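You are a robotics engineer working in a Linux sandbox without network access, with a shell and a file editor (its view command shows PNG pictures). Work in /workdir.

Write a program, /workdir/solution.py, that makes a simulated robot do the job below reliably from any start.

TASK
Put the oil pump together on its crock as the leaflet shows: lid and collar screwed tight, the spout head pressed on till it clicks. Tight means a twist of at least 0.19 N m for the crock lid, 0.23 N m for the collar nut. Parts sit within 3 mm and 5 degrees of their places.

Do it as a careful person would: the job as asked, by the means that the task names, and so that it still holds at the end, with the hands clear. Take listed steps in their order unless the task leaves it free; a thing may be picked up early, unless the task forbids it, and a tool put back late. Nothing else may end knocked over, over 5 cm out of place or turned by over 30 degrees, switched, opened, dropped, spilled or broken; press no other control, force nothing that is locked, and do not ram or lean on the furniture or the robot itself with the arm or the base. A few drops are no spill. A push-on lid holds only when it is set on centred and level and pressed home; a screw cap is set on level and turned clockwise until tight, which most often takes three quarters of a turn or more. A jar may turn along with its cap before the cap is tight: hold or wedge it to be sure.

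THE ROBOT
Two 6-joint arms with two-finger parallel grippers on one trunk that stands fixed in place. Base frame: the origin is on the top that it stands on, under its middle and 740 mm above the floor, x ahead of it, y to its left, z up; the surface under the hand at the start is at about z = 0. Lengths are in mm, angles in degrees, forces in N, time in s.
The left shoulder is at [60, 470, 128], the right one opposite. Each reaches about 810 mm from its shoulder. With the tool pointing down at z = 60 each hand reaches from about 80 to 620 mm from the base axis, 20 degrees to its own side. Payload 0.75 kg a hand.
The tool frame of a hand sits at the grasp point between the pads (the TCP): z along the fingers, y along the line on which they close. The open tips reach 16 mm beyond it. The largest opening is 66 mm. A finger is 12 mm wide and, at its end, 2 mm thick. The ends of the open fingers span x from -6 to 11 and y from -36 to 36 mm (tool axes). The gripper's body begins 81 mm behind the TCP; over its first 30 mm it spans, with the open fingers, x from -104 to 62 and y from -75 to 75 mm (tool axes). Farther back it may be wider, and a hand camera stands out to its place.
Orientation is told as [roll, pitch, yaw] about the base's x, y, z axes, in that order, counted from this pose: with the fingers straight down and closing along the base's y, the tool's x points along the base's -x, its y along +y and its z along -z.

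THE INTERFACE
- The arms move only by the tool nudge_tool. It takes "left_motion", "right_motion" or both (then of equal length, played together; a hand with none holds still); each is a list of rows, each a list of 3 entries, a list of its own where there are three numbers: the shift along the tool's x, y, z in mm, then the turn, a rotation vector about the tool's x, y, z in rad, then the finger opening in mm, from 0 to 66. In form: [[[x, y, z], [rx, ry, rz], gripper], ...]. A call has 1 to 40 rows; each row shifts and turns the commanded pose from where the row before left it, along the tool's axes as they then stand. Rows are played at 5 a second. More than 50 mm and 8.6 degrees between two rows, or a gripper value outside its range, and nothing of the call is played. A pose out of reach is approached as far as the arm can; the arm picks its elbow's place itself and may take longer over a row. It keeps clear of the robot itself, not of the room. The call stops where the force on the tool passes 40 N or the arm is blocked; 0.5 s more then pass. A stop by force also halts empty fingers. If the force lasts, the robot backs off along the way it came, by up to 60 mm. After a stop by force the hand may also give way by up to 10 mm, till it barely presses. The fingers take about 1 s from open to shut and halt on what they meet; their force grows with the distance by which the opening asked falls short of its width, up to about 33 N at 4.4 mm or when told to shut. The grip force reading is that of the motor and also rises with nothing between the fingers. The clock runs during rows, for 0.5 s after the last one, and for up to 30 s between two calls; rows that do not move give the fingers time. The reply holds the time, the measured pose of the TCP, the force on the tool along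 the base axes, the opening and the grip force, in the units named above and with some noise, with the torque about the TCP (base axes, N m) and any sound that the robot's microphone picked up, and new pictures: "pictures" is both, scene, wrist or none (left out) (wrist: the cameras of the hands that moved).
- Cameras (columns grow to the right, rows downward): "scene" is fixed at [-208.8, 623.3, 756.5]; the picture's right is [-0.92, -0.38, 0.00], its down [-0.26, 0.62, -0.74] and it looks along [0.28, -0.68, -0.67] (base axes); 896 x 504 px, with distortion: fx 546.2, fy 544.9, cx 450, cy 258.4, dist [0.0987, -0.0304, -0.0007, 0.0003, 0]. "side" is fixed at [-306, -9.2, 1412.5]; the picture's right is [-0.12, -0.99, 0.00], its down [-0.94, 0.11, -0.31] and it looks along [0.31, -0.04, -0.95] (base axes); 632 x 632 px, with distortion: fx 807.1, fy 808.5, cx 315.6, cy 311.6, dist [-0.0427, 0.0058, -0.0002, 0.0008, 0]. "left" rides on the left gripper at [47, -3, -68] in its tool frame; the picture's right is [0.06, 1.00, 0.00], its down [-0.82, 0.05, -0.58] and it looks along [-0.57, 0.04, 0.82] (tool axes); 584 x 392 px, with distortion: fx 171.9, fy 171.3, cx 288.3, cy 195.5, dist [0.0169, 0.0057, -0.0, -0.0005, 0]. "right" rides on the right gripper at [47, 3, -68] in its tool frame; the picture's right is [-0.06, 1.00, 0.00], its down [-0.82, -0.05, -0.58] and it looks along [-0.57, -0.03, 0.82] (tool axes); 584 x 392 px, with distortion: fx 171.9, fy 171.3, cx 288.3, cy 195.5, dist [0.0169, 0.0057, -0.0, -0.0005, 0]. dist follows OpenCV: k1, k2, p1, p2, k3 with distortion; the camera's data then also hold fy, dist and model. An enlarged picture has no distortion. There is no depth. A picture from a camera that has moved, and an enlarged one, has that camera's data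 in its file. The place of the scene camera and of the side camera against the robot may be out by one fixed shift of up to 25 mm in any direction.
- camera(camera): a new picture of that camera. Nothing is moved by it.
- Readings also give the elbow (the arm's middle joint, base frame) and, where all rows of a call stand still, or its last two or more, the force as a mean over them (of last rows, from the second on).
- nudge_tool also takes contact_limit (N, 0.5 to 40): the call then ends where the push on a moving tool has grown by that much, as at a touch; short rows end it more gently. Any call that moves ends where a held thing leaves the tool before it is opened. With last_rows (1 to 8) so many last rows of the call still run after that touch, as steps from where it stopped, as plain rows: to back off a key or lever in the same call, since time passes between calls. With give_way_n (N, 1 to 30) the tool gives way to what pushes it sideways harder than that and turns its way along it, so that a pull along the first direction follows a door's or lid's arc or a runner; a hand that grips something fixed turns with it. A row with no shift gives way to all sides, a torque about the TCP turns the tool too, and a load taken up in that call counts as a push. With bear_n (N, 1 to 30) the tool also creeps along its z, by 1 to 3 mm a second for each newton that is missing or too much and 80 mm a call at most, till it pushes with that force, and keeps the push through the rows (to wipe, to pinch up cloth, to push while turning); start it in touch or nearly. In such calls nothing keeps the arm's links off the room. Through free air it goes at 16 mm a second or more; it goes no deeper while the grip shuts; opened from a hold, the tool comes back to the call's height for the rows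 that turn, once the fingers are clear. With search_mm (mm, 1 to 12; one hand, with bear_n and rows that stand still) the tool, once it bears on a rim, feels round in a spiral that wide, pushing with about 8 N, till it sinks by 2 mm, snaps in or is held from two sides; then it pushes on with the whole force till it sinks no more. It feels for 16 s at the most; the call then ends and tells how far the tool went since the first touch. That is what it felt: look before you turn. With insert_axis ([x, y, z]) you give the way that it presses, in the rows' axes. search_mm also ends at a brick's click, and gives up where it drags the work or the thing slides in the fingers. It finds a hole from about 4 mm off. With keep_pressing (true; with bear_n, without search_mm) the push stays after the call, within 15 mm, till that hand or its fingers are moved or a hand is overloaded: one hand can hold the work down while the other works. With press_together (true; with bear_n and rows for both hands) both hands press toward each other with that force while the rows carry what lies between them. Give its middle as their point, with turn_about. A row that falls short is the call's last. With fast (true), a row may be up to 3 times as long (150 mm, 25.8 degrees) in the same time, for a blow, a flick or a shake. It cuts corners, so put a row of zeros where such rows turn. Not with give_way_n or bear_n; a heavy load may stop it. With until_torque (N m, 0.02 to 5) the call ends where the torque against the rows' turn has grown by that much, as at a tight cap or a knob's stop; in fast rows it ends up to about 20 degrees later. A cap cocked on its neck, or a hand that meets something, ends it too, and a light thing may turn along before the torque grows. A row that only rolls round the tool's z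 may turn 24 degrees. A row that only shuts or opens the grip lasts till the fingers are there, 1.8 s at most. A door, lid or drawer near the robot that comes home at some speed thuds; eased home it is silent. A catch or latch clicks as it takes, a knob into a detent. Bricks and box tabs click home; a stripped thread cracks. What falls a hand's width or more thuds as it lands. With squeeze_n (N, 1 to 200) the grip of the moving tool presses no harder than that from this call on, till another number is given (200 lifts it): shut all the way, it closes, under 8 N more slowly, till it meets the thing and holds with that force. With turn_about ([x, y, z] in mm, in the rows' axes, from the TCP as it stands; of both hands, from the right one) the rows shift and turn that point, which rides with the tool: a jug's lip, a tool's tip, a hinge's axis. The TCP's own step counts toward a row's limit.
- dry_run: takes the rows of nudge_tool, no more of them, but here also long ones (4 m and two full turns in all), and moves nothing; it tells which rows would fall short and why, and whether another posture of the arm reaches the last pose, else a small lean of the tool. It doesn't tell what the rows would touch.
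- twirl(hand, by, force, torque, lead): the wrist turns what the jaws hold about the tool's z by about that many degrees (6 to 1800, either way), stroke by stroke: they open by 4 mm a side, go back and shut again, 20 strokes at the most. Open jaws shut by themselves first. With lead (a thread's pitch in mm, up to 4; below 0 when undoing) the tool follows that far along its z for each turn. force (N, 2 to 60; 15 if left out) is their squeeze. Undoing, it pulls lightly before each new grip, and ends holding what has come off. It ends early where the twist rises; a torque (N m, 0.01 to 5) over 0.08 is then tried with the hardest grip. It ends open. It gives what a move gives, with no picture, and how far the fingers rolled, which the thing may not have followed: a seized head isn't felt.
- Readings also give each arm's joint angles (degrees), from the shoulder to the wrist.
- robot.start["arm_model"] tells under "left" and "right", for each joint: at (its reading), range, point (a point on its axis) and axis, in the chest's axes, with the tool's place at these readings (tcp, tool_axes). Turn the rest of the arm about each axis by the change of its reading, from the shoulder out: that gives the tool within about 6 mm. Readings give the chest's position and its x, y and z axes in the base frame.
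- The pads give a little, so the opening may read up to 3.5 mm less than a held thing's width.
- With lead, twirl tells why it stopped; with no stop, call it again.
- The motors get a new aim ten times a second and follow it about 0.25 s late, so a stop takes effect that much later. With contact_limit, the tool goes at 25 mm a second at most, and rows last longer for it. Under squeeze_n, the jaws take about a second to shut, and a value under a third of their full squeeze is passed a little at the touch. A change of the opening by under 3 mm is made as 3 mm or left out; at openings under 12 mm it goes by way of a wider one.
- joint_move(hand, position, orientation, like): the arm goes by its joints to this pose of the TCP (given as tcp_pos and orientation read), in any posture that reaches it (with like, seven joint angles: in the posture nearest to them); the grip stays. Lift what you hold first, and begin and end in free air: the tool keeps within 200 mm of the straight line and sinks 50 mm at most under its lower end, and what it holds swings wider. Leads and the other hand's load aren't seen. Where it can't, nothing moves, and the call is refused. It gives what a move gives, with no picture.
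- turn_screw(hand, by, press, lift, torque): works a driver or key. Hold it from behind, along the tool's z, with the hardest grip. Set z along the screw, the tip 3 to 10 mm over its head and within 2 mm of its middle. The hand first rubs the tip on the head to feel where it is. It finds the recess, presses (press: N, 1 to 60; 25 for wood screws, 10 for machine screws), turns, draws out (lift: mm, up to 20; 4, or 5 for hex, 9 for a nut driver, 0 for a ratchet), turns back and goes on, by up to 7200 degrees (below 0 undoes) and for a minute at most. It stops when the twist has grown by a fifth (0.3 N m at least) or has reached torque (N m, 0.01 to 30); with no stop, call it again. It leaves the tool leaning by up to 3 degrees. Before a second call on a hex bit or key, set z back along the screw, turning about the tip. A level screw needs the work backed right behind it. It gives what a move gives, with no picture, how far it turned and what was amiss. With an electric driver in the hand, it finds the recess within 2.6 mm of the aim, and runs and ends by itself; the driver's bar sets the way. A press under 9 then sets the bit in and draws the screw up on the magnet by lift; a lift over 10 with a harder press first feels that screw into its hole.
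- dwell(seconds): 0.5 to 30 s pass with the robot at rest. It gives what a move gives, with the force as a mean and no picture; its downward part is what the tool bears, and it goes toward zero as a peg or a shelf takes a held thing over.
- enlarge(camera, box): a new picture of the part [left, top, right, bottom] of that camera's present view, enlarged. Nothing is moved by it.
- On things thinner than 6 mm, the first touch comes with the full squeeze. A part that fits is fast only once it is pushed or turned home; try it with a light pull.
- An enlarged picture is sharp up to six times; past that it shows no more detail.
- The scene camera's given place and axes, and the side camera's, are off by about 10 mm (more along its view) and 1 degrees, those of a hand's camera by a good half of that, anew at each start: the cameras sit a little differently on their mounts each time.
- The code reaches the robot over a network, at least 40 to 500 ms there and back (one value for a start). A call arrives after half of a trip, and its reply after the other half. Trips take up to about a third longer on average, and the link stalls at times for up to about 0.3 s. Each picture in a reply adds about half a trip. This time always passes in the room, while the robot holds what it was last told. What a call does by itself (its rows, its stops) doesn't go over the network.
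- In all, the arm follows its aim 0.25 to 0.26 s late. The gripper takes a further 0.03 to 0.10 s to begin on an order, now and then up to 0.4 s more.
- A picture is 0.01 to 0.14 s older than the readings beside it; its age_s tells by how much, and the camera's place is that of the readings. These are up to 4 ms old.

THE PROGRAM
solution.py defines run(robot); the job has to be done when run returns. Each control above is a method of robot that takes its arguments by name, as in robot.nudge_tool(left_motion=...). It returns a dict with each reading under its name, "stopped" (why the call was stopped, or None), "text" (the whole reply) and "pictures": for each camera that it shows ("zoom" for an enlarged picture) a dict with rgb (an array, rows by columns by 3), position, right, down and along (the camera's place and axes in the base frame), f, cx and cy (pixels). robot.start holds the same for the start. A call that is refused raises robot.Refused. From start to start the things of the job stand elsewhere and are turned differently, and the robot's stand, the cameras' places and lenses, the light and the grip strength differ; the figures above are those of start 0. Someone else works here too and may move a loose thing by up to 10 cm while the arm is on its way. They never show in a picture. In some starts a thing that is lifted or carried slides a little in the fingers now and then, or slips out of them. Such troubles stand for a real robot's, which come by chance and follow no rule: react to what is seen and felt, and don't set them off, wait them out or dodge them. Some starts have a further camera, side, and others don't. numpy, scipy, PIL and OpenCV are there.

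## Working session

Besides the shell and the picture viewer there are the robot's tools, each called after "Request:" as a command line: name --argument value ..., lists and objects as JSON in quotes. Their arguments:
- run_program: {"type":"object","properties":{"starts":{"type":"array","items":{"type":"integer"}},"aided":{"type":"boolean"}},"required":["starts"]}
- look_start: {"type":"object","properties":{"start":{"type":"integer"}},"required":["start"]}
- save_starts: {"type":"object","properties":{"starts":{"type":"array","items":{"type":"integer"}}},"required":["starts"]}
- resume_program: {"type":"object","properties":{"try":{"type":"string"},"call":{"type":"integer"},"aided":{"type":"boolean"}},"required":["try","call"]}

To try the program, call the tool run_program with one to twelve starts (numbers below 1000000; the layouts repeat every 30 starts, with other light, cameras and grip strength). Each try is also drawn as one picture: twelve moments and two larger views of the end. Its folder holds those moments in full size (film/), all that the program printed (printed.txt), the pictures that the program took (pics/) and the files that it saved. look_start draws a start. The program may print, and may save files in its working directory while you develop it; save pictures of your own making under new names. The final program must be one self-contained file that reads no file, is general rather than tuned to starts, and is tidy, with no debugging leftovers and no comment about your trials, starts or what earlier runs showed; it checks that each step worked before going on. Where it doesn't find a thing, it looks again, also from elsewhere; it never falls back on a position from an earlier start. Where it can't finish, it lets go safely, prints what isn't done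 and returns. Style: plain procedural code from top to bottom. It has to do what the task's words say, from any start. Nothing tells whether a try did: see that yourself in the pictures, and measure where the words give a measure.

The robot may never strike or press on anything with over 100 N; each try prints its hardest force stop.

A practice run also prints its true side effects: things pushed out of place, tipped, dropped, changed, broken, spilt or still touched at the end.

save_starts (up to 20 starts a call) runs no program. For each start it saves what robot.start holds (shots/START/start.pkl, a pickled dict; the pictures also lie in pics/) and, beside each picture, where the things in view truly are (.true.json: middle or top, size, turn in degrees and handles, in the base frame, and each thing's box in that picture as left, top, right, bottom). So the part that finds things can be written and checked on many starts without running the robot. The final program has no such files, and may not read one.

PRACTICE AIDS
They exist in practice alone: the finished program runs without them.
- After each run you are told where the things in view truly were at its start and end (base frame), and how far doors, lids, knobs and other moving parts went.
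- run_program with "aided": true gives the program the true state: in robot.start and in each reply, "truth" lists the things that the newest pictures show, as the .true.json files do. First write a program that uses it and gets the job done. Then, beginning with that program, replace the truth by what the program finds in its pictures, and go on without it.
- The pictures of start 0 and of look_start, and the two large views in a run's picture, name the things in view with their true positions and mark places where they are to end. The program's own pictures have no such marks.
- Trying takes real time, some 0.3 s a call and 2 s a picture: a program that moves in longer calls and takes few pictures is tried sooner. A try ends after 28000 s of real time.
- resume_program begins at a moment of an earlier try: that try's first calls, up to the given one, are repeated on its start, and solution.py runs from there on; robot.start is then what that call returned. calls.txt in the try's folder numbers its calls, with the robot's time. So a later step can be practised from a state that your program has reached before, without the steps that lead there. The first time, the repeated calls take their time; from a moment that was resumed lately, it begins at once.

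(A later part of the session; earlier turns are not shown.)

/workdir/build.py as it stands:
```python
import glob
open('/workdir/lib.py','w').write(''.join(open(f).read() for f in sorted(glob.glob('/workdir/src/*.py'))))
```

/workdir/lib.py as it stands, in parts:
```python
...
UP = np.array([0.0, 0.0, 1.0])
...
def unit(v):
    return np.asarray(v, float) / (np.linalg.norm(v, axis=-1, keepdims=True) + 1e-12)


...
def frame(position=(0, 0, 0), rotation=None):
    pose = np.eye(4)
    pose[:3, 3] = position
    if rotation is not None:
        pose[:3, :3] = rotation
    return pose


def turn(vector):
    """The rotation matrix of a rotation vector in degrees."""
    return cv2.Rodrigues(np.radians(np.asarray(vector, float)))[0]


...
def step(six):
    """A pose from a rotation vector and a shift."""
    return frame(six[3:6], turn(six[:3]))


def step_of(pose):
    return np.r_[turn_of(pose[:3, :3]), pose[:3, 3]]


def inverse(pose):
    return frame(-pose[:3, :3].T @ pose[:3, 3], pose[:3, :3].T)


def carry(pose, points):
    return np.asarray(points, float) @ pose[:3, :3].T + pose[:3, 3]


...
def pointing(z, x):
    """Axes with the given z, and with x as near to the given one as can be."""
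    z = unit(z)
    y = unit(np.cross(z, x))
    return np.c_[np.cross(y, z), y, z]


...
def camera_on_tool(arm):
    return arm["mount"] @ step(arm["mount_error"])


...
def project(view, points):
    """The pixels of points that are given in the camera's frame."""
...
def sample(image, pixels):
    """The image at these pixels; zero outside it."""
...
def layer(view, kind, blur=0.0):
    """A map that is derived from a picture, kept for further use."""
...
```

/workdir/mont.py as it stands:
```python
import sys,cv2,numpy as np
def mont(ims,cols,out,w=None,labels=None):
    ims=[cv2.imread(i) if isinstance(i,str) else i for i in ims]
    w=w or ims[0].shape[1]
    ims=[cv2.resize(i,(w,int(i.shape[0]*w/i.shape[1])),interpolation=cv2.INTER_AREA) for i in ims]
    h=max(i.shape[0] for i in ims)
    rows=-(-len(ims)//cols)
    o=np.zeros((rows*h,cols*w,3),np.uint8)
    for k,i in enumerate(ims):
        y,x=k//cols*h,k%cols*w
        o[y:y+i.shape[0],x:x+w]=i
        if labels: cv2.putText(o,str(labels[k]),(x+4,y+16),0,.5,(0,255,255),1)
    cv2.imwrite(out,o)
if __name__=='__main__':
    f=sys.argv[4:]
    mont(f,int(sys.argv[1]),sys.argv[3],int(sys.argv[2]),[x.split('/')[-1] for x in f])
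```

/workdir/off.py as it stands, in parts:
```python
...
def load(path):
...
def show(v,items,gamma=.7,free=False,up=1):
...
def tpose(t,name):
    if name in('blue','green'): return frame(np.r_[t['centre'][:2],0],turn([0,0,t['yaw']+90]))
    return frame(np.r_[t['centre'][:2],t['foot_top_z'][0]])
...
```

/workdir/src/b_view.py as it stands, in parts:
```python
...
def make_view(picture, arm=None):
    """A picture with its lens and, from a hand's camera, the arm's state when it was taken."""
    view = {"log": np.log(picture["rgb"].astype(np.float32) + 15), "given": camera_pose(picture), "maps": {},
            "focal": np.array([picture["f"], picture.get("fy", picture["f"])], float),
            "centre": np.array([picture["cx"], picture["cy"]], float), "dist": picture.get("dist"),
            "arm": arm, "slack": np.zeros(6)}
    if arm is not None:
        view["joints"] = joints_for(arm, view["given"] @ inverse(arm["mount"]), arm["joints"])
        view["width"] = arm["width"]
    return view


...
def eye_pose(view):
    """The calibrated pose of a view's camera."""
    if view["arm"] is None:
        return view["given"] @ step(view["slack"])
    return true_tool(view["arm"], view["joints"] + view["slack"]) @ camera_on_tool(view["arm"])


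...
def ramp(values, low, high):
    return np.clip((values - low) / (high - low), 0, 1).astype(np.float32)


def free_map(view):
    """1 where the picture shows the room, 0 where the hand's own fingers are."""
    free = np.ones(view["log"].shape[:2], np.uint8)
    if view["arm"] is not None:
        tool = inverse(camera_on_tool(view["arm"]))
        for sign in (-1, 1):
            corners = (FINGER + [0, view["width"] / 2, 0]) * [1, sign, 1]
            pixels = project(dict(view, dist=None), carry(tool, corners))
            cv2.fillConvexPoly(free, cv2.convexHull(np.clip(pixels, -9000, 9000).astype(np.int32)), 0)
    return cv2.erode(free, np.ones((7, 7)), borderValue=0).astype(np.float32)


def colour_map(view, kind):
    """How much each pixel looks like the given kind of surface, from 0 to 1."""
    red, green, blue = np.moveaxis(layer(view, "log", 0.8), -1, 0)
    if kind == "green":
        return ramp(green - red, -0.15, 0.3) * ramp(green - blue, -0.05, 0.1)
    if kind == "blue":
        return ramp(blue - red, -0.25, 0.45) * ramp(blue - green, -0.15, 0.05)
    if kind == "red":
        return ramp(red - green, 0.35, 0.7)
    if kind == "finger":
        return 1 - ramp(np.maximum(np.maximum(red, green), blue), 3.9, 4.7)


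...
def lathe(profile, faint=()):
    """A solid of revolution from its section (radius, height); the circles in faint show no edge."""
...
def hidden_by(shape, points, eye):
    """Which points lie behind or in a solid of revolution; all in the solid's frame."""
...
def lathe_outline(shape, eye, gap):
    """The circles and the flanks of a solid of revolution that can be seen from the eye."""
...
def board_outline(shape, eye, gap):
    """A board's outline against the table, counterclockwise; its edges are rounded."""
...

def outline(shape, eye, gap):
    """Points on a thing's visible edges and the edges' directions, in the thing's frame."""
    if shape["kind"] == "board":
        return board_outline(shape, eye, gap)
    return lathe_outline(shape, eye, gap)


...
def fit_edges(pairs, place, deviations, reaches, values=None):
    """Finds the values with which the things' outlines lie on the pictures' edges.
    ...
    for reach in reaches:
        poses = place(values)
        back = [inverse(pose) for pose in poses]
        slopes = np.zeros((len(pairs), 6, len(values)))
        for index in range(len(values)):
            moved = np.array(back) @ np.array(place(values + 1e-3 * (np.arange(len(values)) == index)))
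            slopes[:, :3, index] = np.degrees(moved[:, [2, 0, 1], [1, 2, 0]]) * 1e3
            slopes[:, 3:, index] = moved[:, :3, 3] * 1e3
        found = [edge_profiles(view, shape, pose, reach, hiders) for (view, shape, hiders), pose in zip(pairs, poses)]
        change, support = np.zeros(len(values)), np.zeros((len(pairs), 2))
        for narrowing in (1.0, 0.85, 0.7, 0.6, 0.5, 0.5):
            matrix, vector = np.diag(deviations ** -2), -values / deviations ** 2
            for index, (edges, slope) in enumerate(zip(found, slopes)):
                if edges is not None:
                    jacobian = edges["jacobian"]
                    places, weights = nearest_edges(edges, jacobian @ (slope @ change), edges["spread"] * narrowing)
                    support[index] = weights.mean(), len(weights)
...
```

View /workdir/v/b.png

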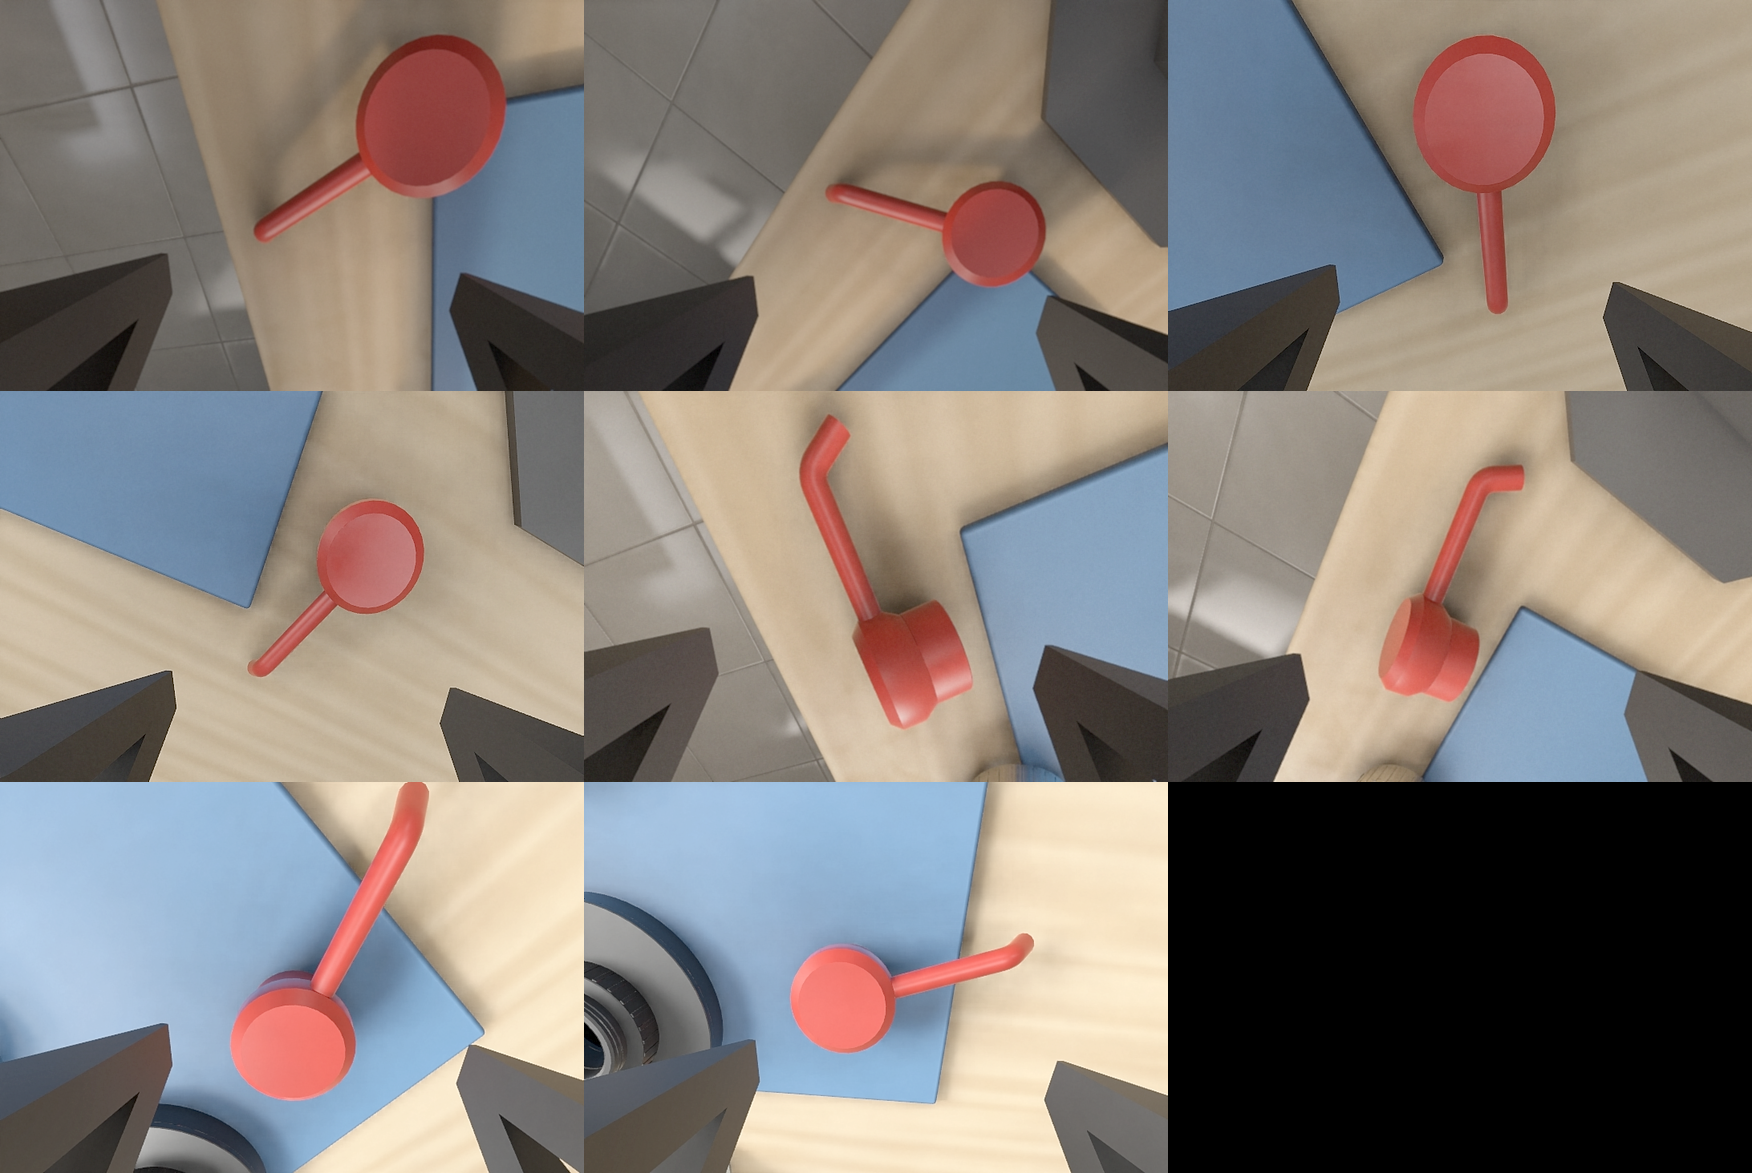

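View /workdir/v/c.png

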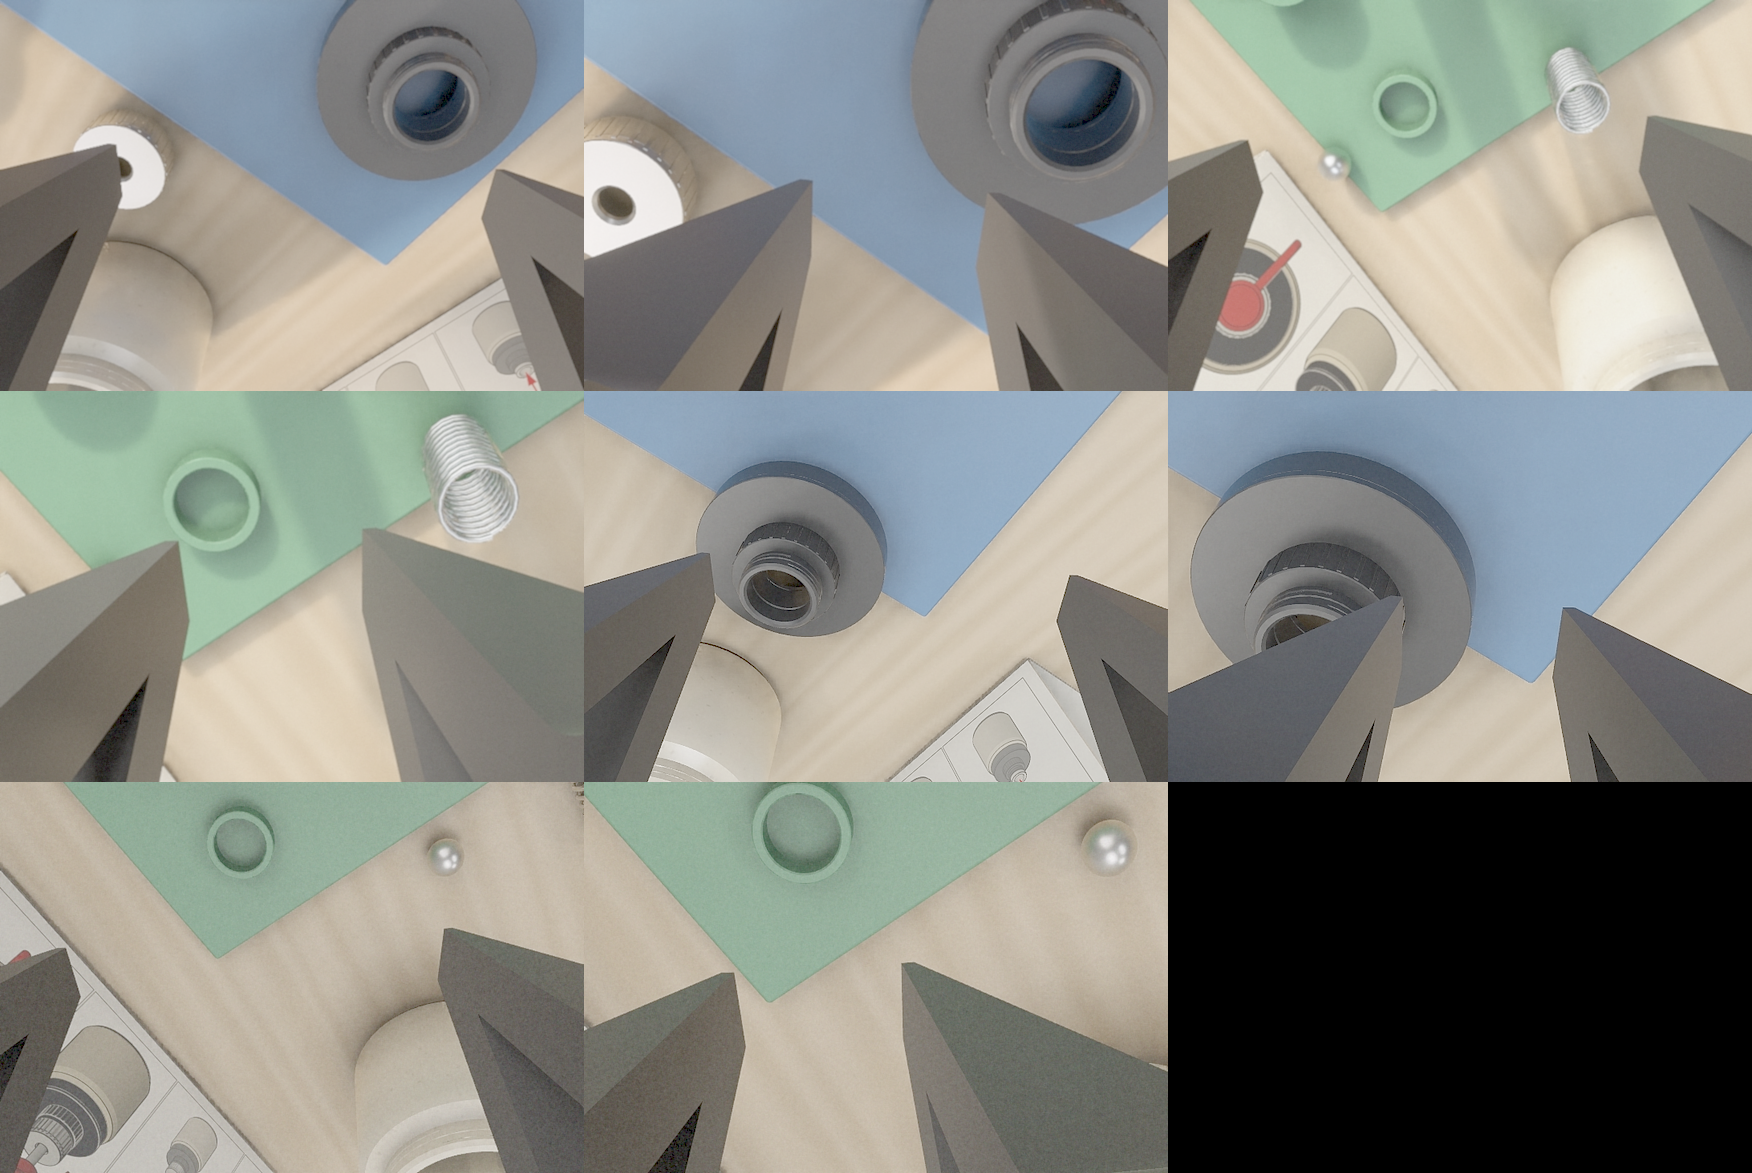

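```bash
cd /workdir && cat > t5.py <<'E'
from off import *
import copy
ALL,items=pickle.load(open('all.pkl','rb'))
# finger corner picking by eye check: overlay nominal tip geometry with calibrated mounts
ims=[]
for s in(1,6,15,17):
    arms,views,T=ALL[s]
    for v in views:
        if v['tag']=='zoom' and v['focal'][0]>800:
            im=show(v,[],gamma=.5); C=inverse(camera_on_tool(v['arm']))
            for sg in(-1,1):
                P=np.array([[-6,0,-30],[-6,0,16],[6,0,16],[6,2,16],[6,20,-30],[6,2,16],[6,0,16],[6,0,-30]],float); P[:,1]=(P[:,1]+v['width']/2)*sg
                u=project(v,carry(C,P)); cv2.polylines(im,[u.astype(np.int32)],False,(255,0,255))
            cv2.putText(im,f"{s} {v['arm']['name']} {v['arm']['mount_error'].round(1)} {v['width']}",(5,20),0,.5,(0,0,255),1)
            ims.append(im)
mont(ims,3,'v/a.png')
E
python t5.py
```

```text
(no output)
```

View /workdir/v/a.png

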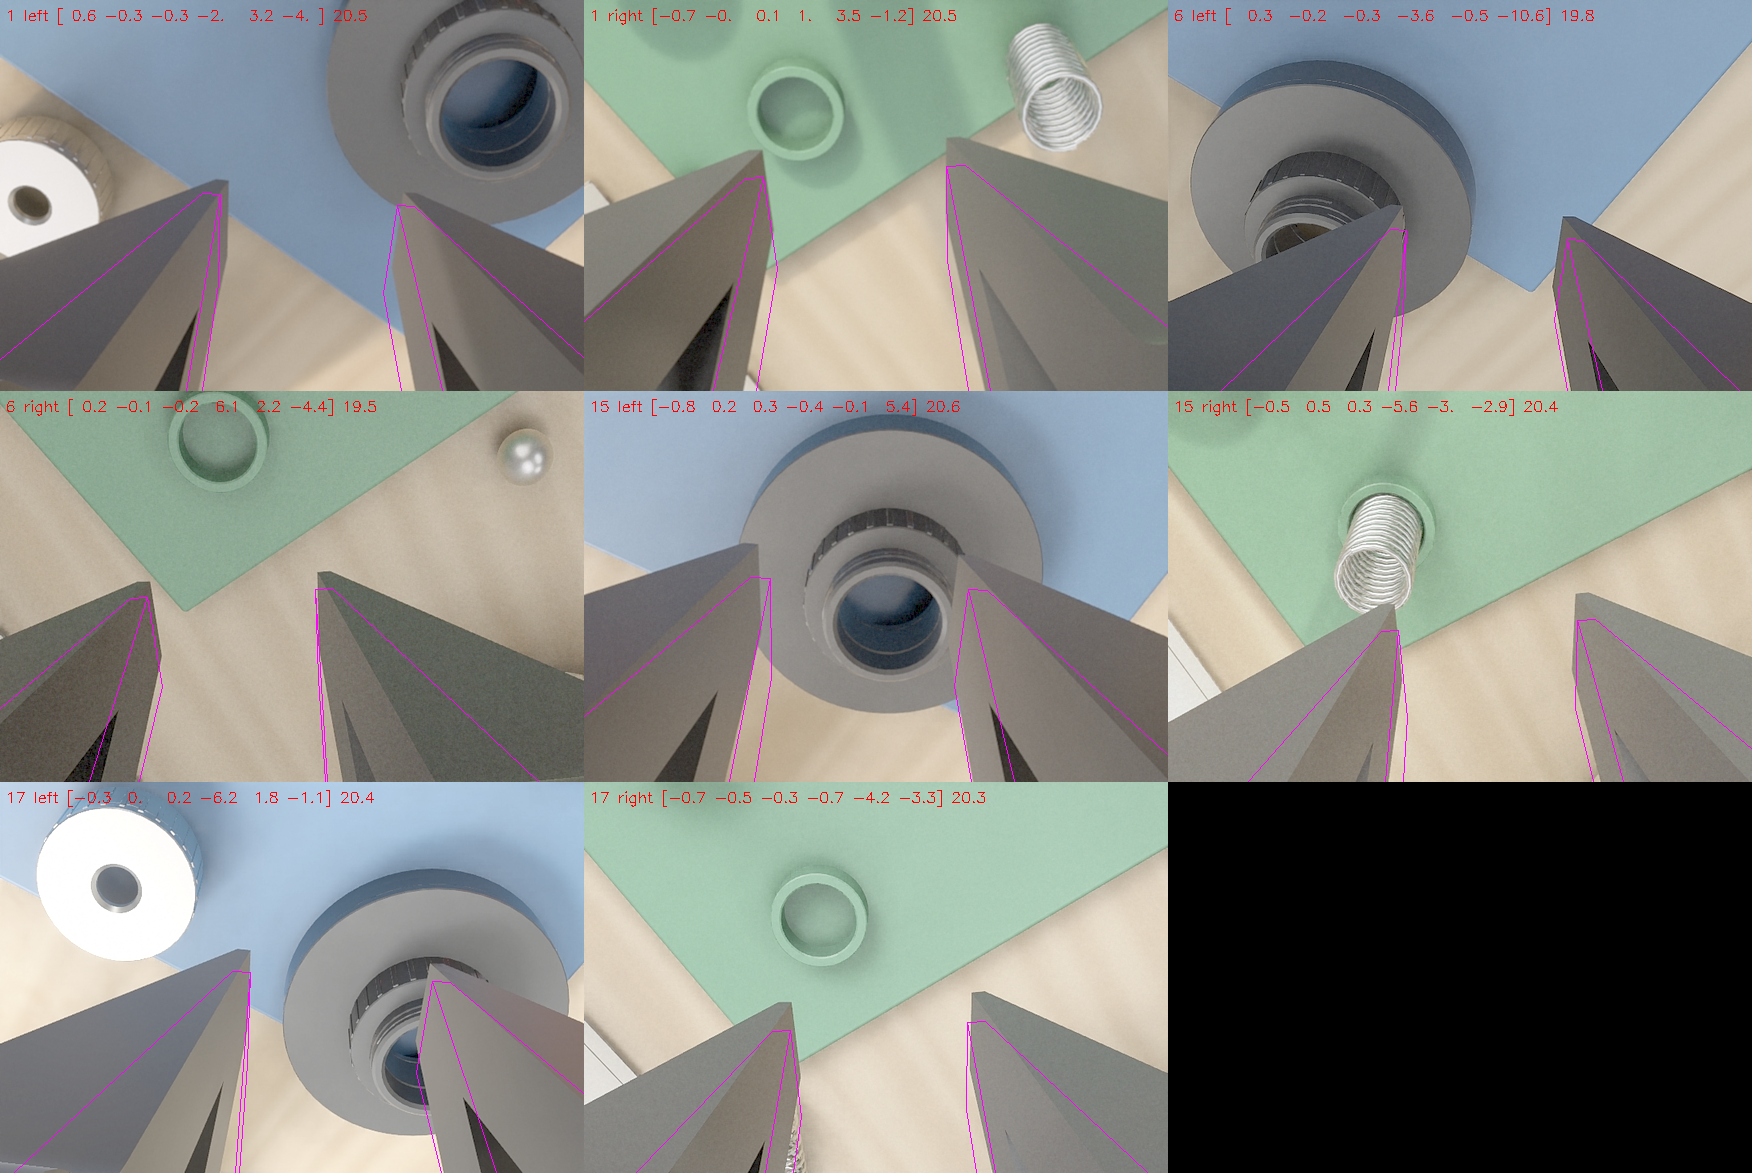

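```bash
cd /workdir && cat > t6.py <<'E'
from off import *
from scipy.optimize import least_squares
import os
if not os.path.exists('fing.pkl'):
    ALL,items=pickle.load(open('all.pkl','rb')); out=[]
    for s in(1,6,15,17):
        arms,views,T=ALL[s]
        for h,a in arms.items():
            out.append((s,a,[dict(v,maps={}) for v in views if v['tag']=='zoom' and v['focal'][0]>500 and v['arm'] is a]))
    pickle.dump(out,open('fing.pkl','wb'))
D=pickle.load(open('fing.pkl','rb'))
# geometry: A,B,C (tip), D outer back, E far back, F near back
g0=np.array([8.5,-3,17,1.5, 12,25, -6,0, 12,0, 0,0,17],float)
def segs(g,w):
    A=[g[0],0,g[2]];B=[g[1],g[11],g[12]];C=[g[0],g[3],g[2]];Dd=[g[4],g[5],-10];E=[g[6],g[7],-10];F=[g[8],g[9],-10]
    S=np.array([[A,B],[A,C],[C,Dd],[B,E]],float); S[...,1]+=w/2
    return np.concatenate([S,S*[1,-1,1]])
N=len(D); x=np.r_[g0,np.concatenate([np.r_[a['mount_error'],0,0] for s,a,V in D])]; x0=x.copy(); G=len(g0)
ts=[np.linspace(.15,.85,14),np.linspace(.3,.7,3),np.linspace(.05,.95,20),np.linspace(.05,.95,16)]*2
def pts(x,i,j):
    s,a,V=D[i]; v=V[j]; m=x[G+8*i:G+8*i+8]; C=inverse(a['mount']@step(m[:6]))
    S=segs(x[:G],v['width']+m[6+j]); P=np.vstack([p+np.outer(t,q-p) for (p,q),t in zip(S,ts)]); T=np.vstack([np.tile(unit(q-p),(len(t),1)) for (p,q),t in zip(S,ts)])
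    u=project(v,carry(C,P)); t=unit(project(v,carry(C,P+.1*T))-u); return u,np.c_[-t[:,1],t[:,0]]
for reach in (30,25,20,15,10,8,6,4,3,2,2):
    obs={}
    for i in range(N):
        for j in range(2):
            v=D[i][2][j]; u,n=pts(x,i,j); o=np.arange(-2*reach,2*reach+.1,.5); L=u[:,None]+n[:,None]*o[:,None]
            im=layer(v,'log',1.0); val=sample(im,L); st=np.linalg.norm(val[:,2:]-val[:,:-2],axis=2); ok=sample(np.ones(im.shape[:2],np.float32),L)>.999; st*=ok[:,2:]&ok[:,:-2]
            sc=st*np.exp(-.5*(o[1:-1]/reach)**2); k=sc.argmax(1).clip(1,len(o)-4); r=np.arange(len(u))
            b,p,a_=st[r,k-1],st[r,k],st[r,k+1]; d=o[k+1]+np.clip(.25*(b-a_)/np.minimum(b-2*p+a_,-1e-9),-.5,.5)
            obs[i,j]=(u+n*d[:,None],n,p/(p+.1))
    def res(x):
        R=[]
        for (i,j),(q,n,w) in obs.items():
            u,_=pts(x,i,j); e=((u-q)*n).sum(1)/max(.5,reach/4); R.append(w*e/(1+e*e/4)**.25)
        R.append((x[:G]-g0)/np.array([5,5,5,1,9,20,9,.01,9,.01,1,.01,5])); R.append([(x[2]-x[12])/.01]); R.append((x[G:]-x0[G:])/np.tile([.4,.4,.4,1.5,1.5,2,.3,.3],N))
        return np.concatenate(R)
    r=least_squares(res,x,max_nfev=6); x=r.x; print(reach,r.cost,x[:G])
print(x[G:].reshape(-1,8)); print((x-x0)[G:].reshape(-1,8))
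ims=[]
for i in range(N):
    for j in range(2):
        im=show(D[i][2][j],[],gamma=.5)
        for u in pts(x,i,j)[0]: cv2.circle(im,tuple(np.round(u*16).astype(int)),16,(255,0,255),-1,cv2.LINE_AA,4)
        ims.append(im)
mont(ims[:9],3,'v/a.png')
E
time python t6.py
```

```text
30 264.0947476588749 [ 8.43 -1.28 17.28  1.87 13.52 10.47 -5.17  0.   12.   -0.    0.    0.   17.28]
25 244.6734636954729 [ 8.48 -1.32 17.19  1.55 13.73 13.14 -5.35  0.   12.    0.    0.    0.   17.19]
20 240.8507890159362 [ 8.47 -1.29 17.21  1.46 13.8  13.66 -5.58  0.01 12.   -0.    0.   -0.   17.21]
15 202.56719835335085 [ 8.48 -1.3  17.19  1.44 13.95 13.34 -5.74  0.01 12.    0.    0.   -0.   17.19]
10 256.5579532347509 [ 8.49 -1.31 17.16  1.42 14.11 12.99 -5.82  0.01 12.    0.   -0.   -0.   17.16]
8 298.5816500155616 [ 8.49 -1.32 17.08  1.47 14.14 12.91 -5.81  0.02 12.   -0.   -0.   -0.   17.08]
6 382.5616906201697 [ 8.5  -1.35 17.04  1.47 14.15 12.89 -5.83  0.02 12.    0.   -0.   -0.   17.04]
4 483.71623778062826 [ 8.54 -1.34 16.85  1.5  14.05 13.09 -5.87  0.03 12.   -0.    0.   -0.   16.85]
3 515.0517956155475 [ 8.54 -1.35 16.8   1.53 13.93 13.37 -5.97  0.03 12.   -0.   -0.    0.   16.8 ]
2 522.1278349993709 [ 8.5  -1.42 16.9   1.57 13.86 13.57 -6.14  0.03 12.    0.   -0.    0.   16.9 ]
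2 494.47018211225605 [ 8.51 -1.4  16.99  1.56 13.91 13.55 -6.19  0.02 12.    0.   -0.    0.   16.99]
[[  0.41  -0.27  -0.54  -2.6    1.89  -5.31   0.21  -0.09]
 [ -0.56   0.12   0.08   0.8    4.04  -0.81   0.12  -0.12]
 [  0.47  -0.48  -0.35  -2.27   0.15 -11.05   0.32  -0.04]
 [ -0.13   0.24  -0.19   5.15   1.17  -5.78   0.06   0.07]
 [ -0.57  -0.26   0.37   1.57   0.73   7.42  -0.54  -0.43]
 [ -0.31   0.67  -0.02  -5.32  -2.4   -1.92   0.    -0.14]
 [ -0.62   0.28  -0.64  -6.     1.09  -2.24  -0.16  -0.14]
 [ -0.39  -0.32  -0.37  -1.37  -3.17  -2.47   0.25  -0.03]]
[[-0.22  0.01 -0.19 -0.62 -1.29 -1.32  0.21 -0.09]
 [ 0.13  0.12 -0.05 -0.16  0.52  0.4   0.12 -0.12]
 [ 0.13 -0.32 -0.08  1.35  0.63 -0.44  0.32 -0.04]
 [-0.34  0.35  0.01 -0.91 -1.06 -1.35  0.06  0.07]
 [ 0.21 -0.49  0.08  2.    0.78  2.02 -0.54 -0.43]
 [ 0.17  0.12 -0.32  0.26  0.6   0.98  0.   -0.14]
 [-0.33  0.27 -0.85  0.16 -0.66 -1.11 -0.16 -0.14]
 [ 0.26  0.21 -0.07 -0.69  1.03  0.87  0.25 -0.03]]
real	0m34.194s
user	0m29.436s
sys	0m1.086s
```

View /workdir/v/a.png

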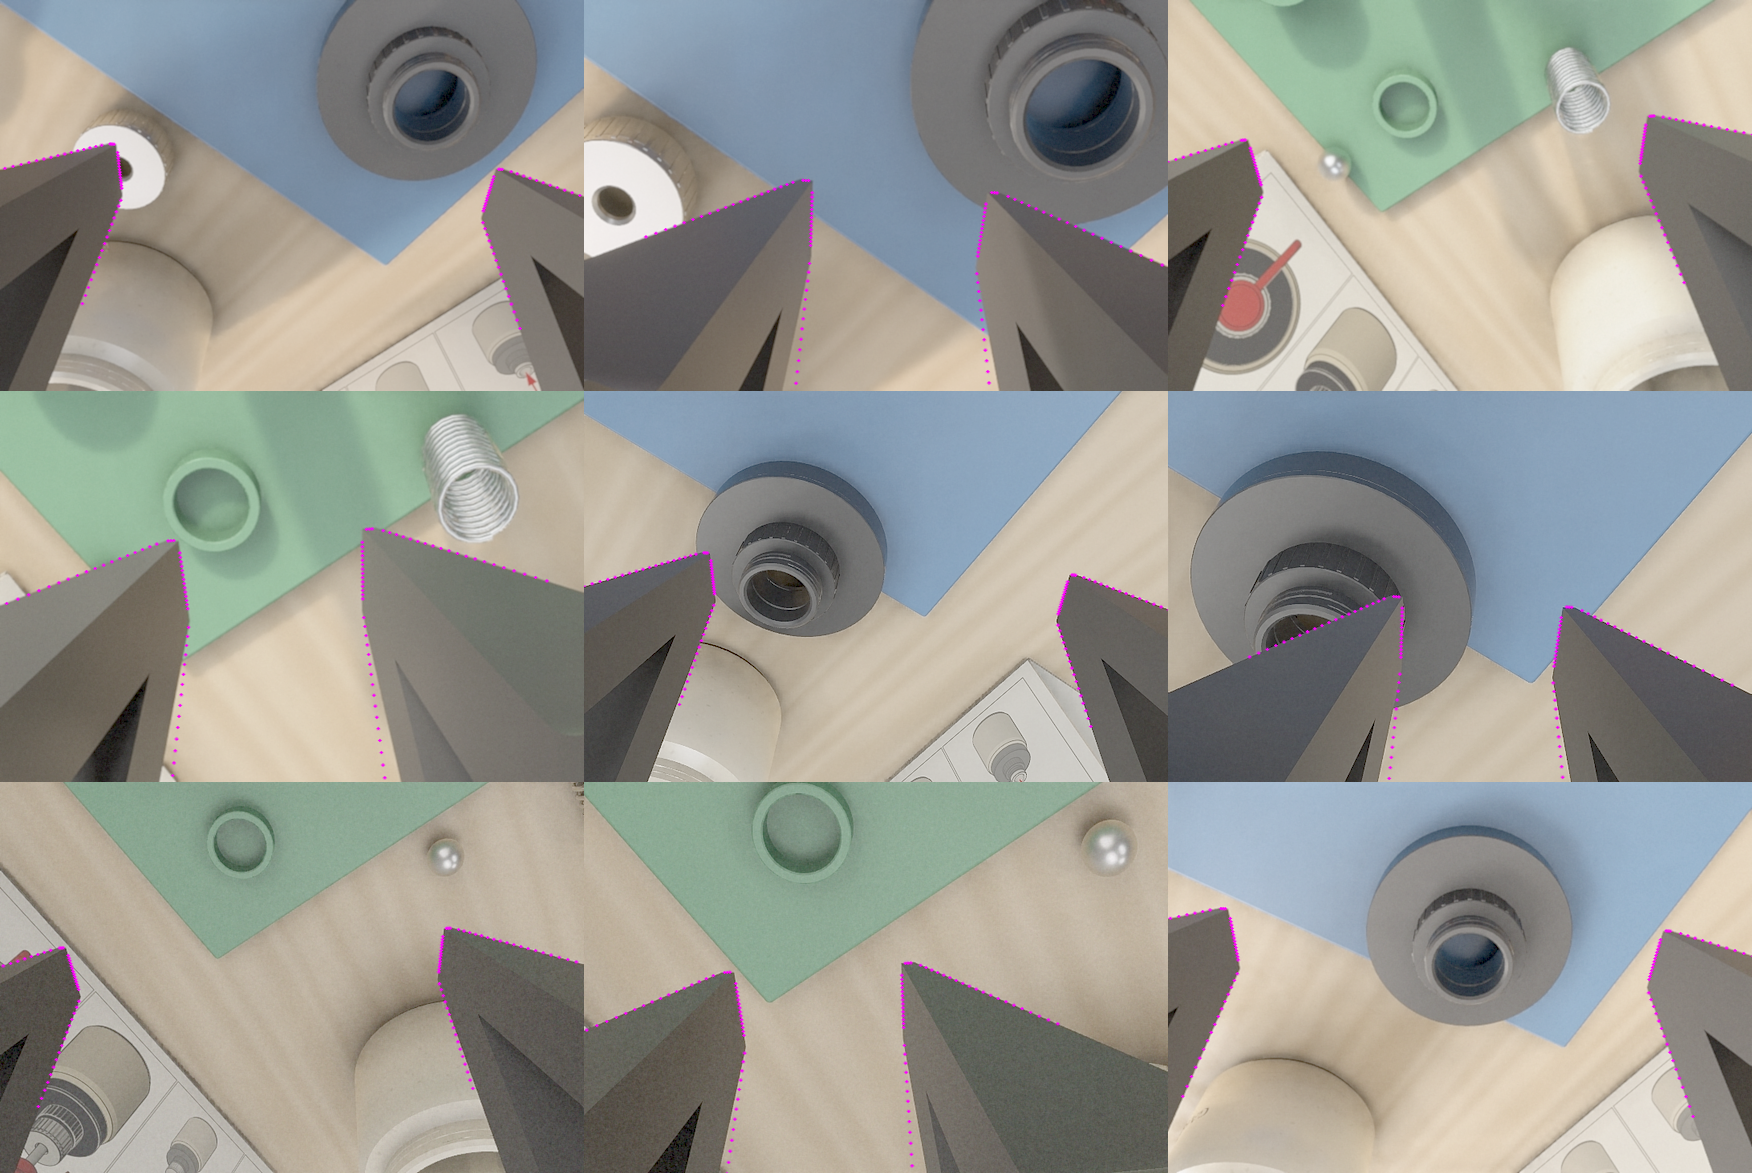

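```bash
cd /workdir && rm -f all.pkl && cat > src/c_shapes.py <<'E'


# ---------------------------------------------------------------- the things and the gripper

BOARD_TOP, BOARD_ROUNDING = 8.0, 1.5
FINGER = np.array([[8.5, 0, 16], [-1.4, 0, 16], [8.5, 1.56, 16], [-1.4, 1.56, 16],
                   [22.7, 0, -55], [-14, 0, -55], [22.7, 33.1, -55], [-14, 33.1, -55]])
SHAPES = {
    "blue": {"kind": "board", "half": (130, 100), "cue": "blue"},
    "green": {"kind": "board", "half": (120, 90), "cue": "green"},
    "crock": lathe([(0, 0), (54, 0), (54, 3), (58, 5), (58, 82), (55.2, 89.2), (45.8, 92.8), (46.2, 106), (44.2, 108),
                    (40, 108), (39, 89.5), (50, 80), (50, 10), (0, 10)], (1, 2, 11, 12)),
    "lid": lathe([(47, 0), (51, 0), (51.3, 14.4), (50.9, 17.5), (27.2, 18), (26.9, 33), (20.5, 32.5), (20.6, 44.9),
                  (19.6, 46), (17.4, 46), (17.7, 36), (17, 12), (47, 12)], (0, 11, 12)),
    "collar": lathe([(21, 0), (25.2, 0), (25.2, 22.5), (8.2, 22.5), (6.6, 20.7), (6.6, 18.7), (21, 18)], (0, 6)),
    "barrel": lathe([(0, 0), (12.6, 0), (15.6, 4), (15.6, 112.5), (20, 112.5), (20, 120), (13.7, 120), (12.4, 116),
                     (12.4, 10), (0, 10)], (8,)),
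    "rod": lathe([(0, 0), (12, 0), (12, 11), (6, 11), (6, 92), (4.5, 95), (0, 95)], (1,)),
    "spring": lathe([(10.2, 0), (12, 0), (12, 52), (10.2, 52)], (0,)),
    "ball": {"kind": "ball", "radius": 9.0, "cue": "log"},
    "spout": dict(lathe([(0, 0), (16, 0), (16, 12), (22, 17), (22, 29), (18, 33), (0, 33)]),
                  tube=np.array([[22, 0, 24], [68, 0, 24], [74, 0, 21], [79, 0, 12.0]]), bore=4.2),
}
E
python - <<'E'
s=open('src/b_view.py').read()
s=s.replace('''def outline(shape, eye, gap):
    """Points on a thing's visible edges and the edges' directions, in the thing's frame."""
    if shape["kind"] == "board":
        return board_outline(shape, eye, gap)
    return lathe_outline(shape, eye, gap)
''','''def along_lines(lines, gap):
    """Points and directions along straight lines, each given by its two ends."""
    counts = [max(1, int(np.linalg.norm(end - begin) / gap)) for begin, end in lines]
    return (np.vstack([begin + np.outer((np.arange(n) + 0.5) / n, end - begin) for (begin, end), n in zip(lines, counts)]),
            np.vstack([np.tile(unit(end - begin), (n, 1)) for (begin, end), n in zip(lines, counts)]))


def finger_outline(shape, gap):
    """The edges of both fingers that the hand's camera sees against the room, counterclockwise."""
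    corners = FINGER + [0, shape["width"] / 2, 0]
    chain = np.array([0.6 * corners[2] + 0.4 * corners[6], corners[2], corners[0], corners[1],
                      0.6 * corners[1] + 0.4 * corners[5]])
    mirrored = chain[::-1] * [1, -1, 1]
    return along_lines(list(zip(chain[:-1], chain[1:])) + list(zip(mirrored[:-1], mirrored[1:])), gap)


def ball_outline(shape, eye, gap):
    radius = shape["radius"]
    axes = pointing(eye - radius * UP, [1, 0.1, 0])
    around = np.linspace(0, 2 * np.pi, max(16, int(2 * np.pi * radius / gap)), endpoint=False)
    rim = np.c_[np.cos(around), np.sin(around), 0 * around + radius / np.linalg.norm(eye - radius * UP)]
    return radius * (UP + unit(rim) @ axes.T), np.cross(UP, rim) @ axes.T


def tube_outline(shape, eye, gap):
    """The flanks of the spout's tube."""
    lines = []
    for begin, end in zip(shape["tube"][:-1], shape["tube"][1:]):
        aside = shape["bore"] * unit(np.cross(end - begin, eye - begin))
        lines += [(begin + aside, end + aside), (end - aside, begin - aside)]
    points, tangents = along_lines(lines, gap)
    seen = ~hidden_by(shape, points, eye)
    return points[seen], tangents[seen]


def outline(shape, eye, gap):
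    """Points on a thing's visible edges and the edges' directions, in the thing's frame."""
    if shape["kind"] == "board":
        return board_outline(shape, eye, gap)
    if shape["kind"] == "fingers":
        return finger_outline(shape, gap)
    if shape["kind"] == "ball":
        return ball_outline(shape, eye, gap)
    parts = [lathe_outline(shape, eye, gap)] + ([tube_outline(shape, eye, gap)] if "tube" in shape else [])
    return np.vstack([part[0] for part in parts]), np.vstack([part[1] for part in parts])
''')
s=s.replace('''    if view["arm"] is not None:
        tool = inverse''','''    if view["width"] is not None:
        tool = inverse''')
s=s.replace('''"arm": arm, "slack": np.zeros(6)}''','''"arm": arm, "width": None, "slack": np.zeros(6)}''')
s=s.replace('''    if kind == "finger":
        return 1 - ramp(np.maximum(np.maximum(red, green), blue), 3.9, 4.7)
''','''    return (np.float32(5.6) - np.maximum(np.maximum(red, green), blue)) / 2
''')
open('src/b_view.py','w').write(s)
E
cat > src/d_calib.py <<'E'


# ---------------------------------------------------------------- calibration

BOARD_OF = {"left": "blue", "right": "green"}


def table_map(views, kind, xs, ys, height):
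    """A map of the table from above: the mean of a layer over the views that show each place."""
    grid = np.stack(np.broadcast_arrays(xs[None], ys[:, None], height), -1)
    total, count = 0, 0
    for view in views:
        local = carry(inverse(eye_pose(view)), grid)
        pixels = project(view, local)
        seen = sample(layer(view, "free"), pixels) * (local[..., 2] > 20)
        total, count = total + seen * sample(layer(view, kind), pixels), count + seen
    return total / (count + 0.01)


def rough_board(views, name):
    """The place on the table where a board's colour fills its rectangle best."""
    xs, ys = np.arange(-200, 600, 5.0), np.arange(-650, 650, 5.0)
    colour = table_map(views, name, xs, ys, BOARD_TOP)
    colour = (colour / (np.percentile(colour, 98) + 0.01) - 0.4).astype(np.float32)
    patch = np.stack(np.broadcast_arrays(np.arange(-165, 166, 5)[None], np.arange(-165, 166, 5)[:, None], 0), -1)
    best = (-np.inf, None)
    for yaw in range(-90, 90, 3):
        inside = (np.abs((patch @ turn([0, 0, yaw]))[..., :2]) < SHAPES[name]["half"]).all(-1)
        _, score, _, (column, row) = cv2.minMaxLoc(cv2.filter2D(colour, -1, np.float32(inside / inside.sum())))
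        if score > best[0]:
            best = (score, frame([xs[column], ys[row], 0], turn([0, 0, yaw])))
    return best[1]


def finger_view(views):
    """The fingers against a plain ground: the brighter end of what each pixel showed in these views."""
    view = dict(views[0], log=np.percentile([view["log"] for view in views], 70, axis=0).astype(np.float32))
    return dict(view, maps={}, width=None), {"kind": "fingers", "width": np.mean([view["width"] for view in views])}


def calibrate(world, views):
    """Finds each arm's joint offsets, its camera's seat and the boards from the survey's pictures."""
    arms = list(world["arms"].values())
    fingers = [finger_view([view for view in views if view["arm"] is arm]) for arm in arms]
    for arm, (view, shape) in zip(arms, fingers):
        def place_camera(values):
            arm["mount_error"] = values
            return [inverse(camera_on_tool(arm))]
        fit_edges([(view, dict(shape, cue="dark"), ())], place_camera, [0.4] * 3 + [5] * 3, [12, 8, 5, 3, 2, 1, 0.5])
    for view in views:
        view["maps"] = {}
    boards = {BOARD_OF[arm["name"]]: rough_board([view for view in views if view["arm"] is arm], BOARD_OF[arm["name"]])
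              for arm in arms}

    def place(values):
        for arm, part in zip(arms, values[6:30].reshape(2, 12)):
            arm["offsets"], arm["mount_error"] = part[:6], part[6:]
        for (name, pose), (yaw, x, y) in zip(boards.items(), values[:6].reshape(2, 3)):
            world["things"][name] = pose @ step([0, 0, yaw, x, y, 0])
        for view, slack in zip(views, values[30:].reshape(-1, 6)):
            view["slack"] = slack
        eyes = [inverse(eye_pose(view)) for view in views]
        return [eye @ world["things"][name] for eye in eyes for name in boards] + [inverse(camera_on_tool(arm)) for arm in arms]

    pairs = [(view, SHAPES[name], ()) for view in views for name in boards]
    pairs += [(view, dict(shape, cue="dark", closeness=0.1), ()) for view, shape in fingers]
    deviations = np.r_[[5, 30, 30] * 2, [0.5, 0.7, 0.7, 2.5, 1.5, 2.5, 0.5, 0.5, 0.5, 5, 5, 5] * 2]
    values = np.r_[np.zeros(6), np.ravel([(np.zeros(6), arm["mount_error"]) for arm in arms])]
    values, _ = fit_edges(pairs, place, deviations, [35, 28, 20, 12, 8, 5, 3, 2], values)
    deviations = np.r_[deviations, [0.1, 0.1, 0.1, 0.2, 0.2, 0.2] * len(views)]
    values, support = fit_edges(pairs, place, deviations, [2, 1.5, 1, 0.7], np.r_[values, np.zeros(6 * len(views))])
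    return support
E
sed -i 's/found = \[edge_profiles(view, shape, pose, reach, hiders) for (view, shape, hiders), pose in zip(pairs, poses)\]/found = [edge_profiles(view, shape, pose, reach * shape.get("closeness", 1), hiders)\n                 for (view, shape, hiders), pose in zip(pairs, poses)]/' src/b_view.py
cat > t.py <<'E'
from off import *
import sys
for s in map(int,sys.argv[1:]):
    st,arms,views,T=load(f'runs/005_start{s}/log.pkl')
    V=[v for v in views if v['tag']=='zoom' and v['focal'][0]<320]
    world={'arms':arms,'things':{}}
    t=time.time(); sup=calibrate(world,V); print(s,time.time()-t,sup[:,0][sup[:,1]>0])
    for h,a in arms.items(): print(h,a['offsets'],a['mount_error'])
    for n in('blue','green'): print(n,step_of(inverse(tpose(T[n],n))@world['things'][n]))
    print(np.array([v['slack'] for v in V]).std(0))
mont([show(v,[(SHAPES[n],P) for n,P in world['things'].items()],free=True) for v in V[8:]],3,'v/a.png')
E
python t.py 1 6 15 17
```

```text
1 3.194343328475952 [0.79 0.65 0.77 0.73 0.8  0.72 0.75 0.66 0.85 0.62 0.8  0.6  0.77 0.64 0.54 0.53]
left [-0.03 -0.43 -0.5   2.77 -1.26  2.97] [ 0.4  -0.37 -0.45 -2.21  2.23 -5.1 ]
right [ 0.02 -0.01 -0.32 -1.63  0.86  3.64] [-0.53  0.18 -0.01  0.7   4.48 -0.92]
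blue [ 0.    0.   -0.7   1.29 -5.68  0.  ]
green [ 0.    0.   -0.6  -0.82 -2.04  0.  ]
[0.02 0.04 0.04 0.04 0.06 0.05]
6 1.7954471111297607 [0.72 0.79 0.75 0.78 0.74 0.79 0.75 0.77 0.68 0.8  0.72 0.8  0.76 0.78 0.66 0.56]
left [ 0.02  0.05 -0.09  0.93 -1.69  3.68] [  0.42  -0.45  -0.27  -2.19   0.59 -11.06]
right [-0.   -0.36  0.02 -3.8  -0.88 -0.88] [-0.06  0.28 -0.29  5.04  1.85 -6.21]
blue [ 0.    0.   -0.93  5.58 -1.54  0.  ]
green [ 0.    0.   -1.62  6.75 -5.7   0.  ]
[0.02 0.02 0.02 0.05 0.07 0.03]
15 1.706763744354248 [0.74 0.79 0.66 0.73 0.69 0.8  0.67 0.79 0.72 0.78 0.79 0.76 0.72 0.77 0.6  0.5 ]
left [-0.04  0.16 -0.23  1.06  0.66 -1.94] [-0.59 -0.15  0.45  1.45  1.42  6.03]
right [ 0.02 -0.16  0.05 -1.66  1.61 -1.98] [-0.28  0.34 -0.03 -4.57 -1.79 -2.4 ]
blue [ 0.    0.   -0.53 -1.44 -1.29  0.  ]
green [ 0.    0.   -0.58 -4.46 -1.91  0.  ]
[0.02 0.04 0.03 0.05 0.07 0.04]
17 2.134467363357544 [0.64 0.77 0.61 0.78 0.6  0.74 0.69 0.74 0.55 0.76 0.62 0.78 0.65 0.75 0.59 0.6 ]
left [-0.01 -0.19 -0.11  0.84 -1.48 -3.54] [-0.5  -0.13 -0.55 -5.04  1.92 -3.1 ]
right [ 0.03 -0.09  0.07 -2.25  1.33  2.31] [-0.44 -0.4  -0.41 -1.13 -2.7  -2.63]
blue [ 0.    0.   -0.02  3.99 -1.64  0.  ]
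green [ 0.    0.   -0.82 -1.84 -2.47  0.  ]
[0.01 0.02 0.03 0.04 0.1  0.05]
```

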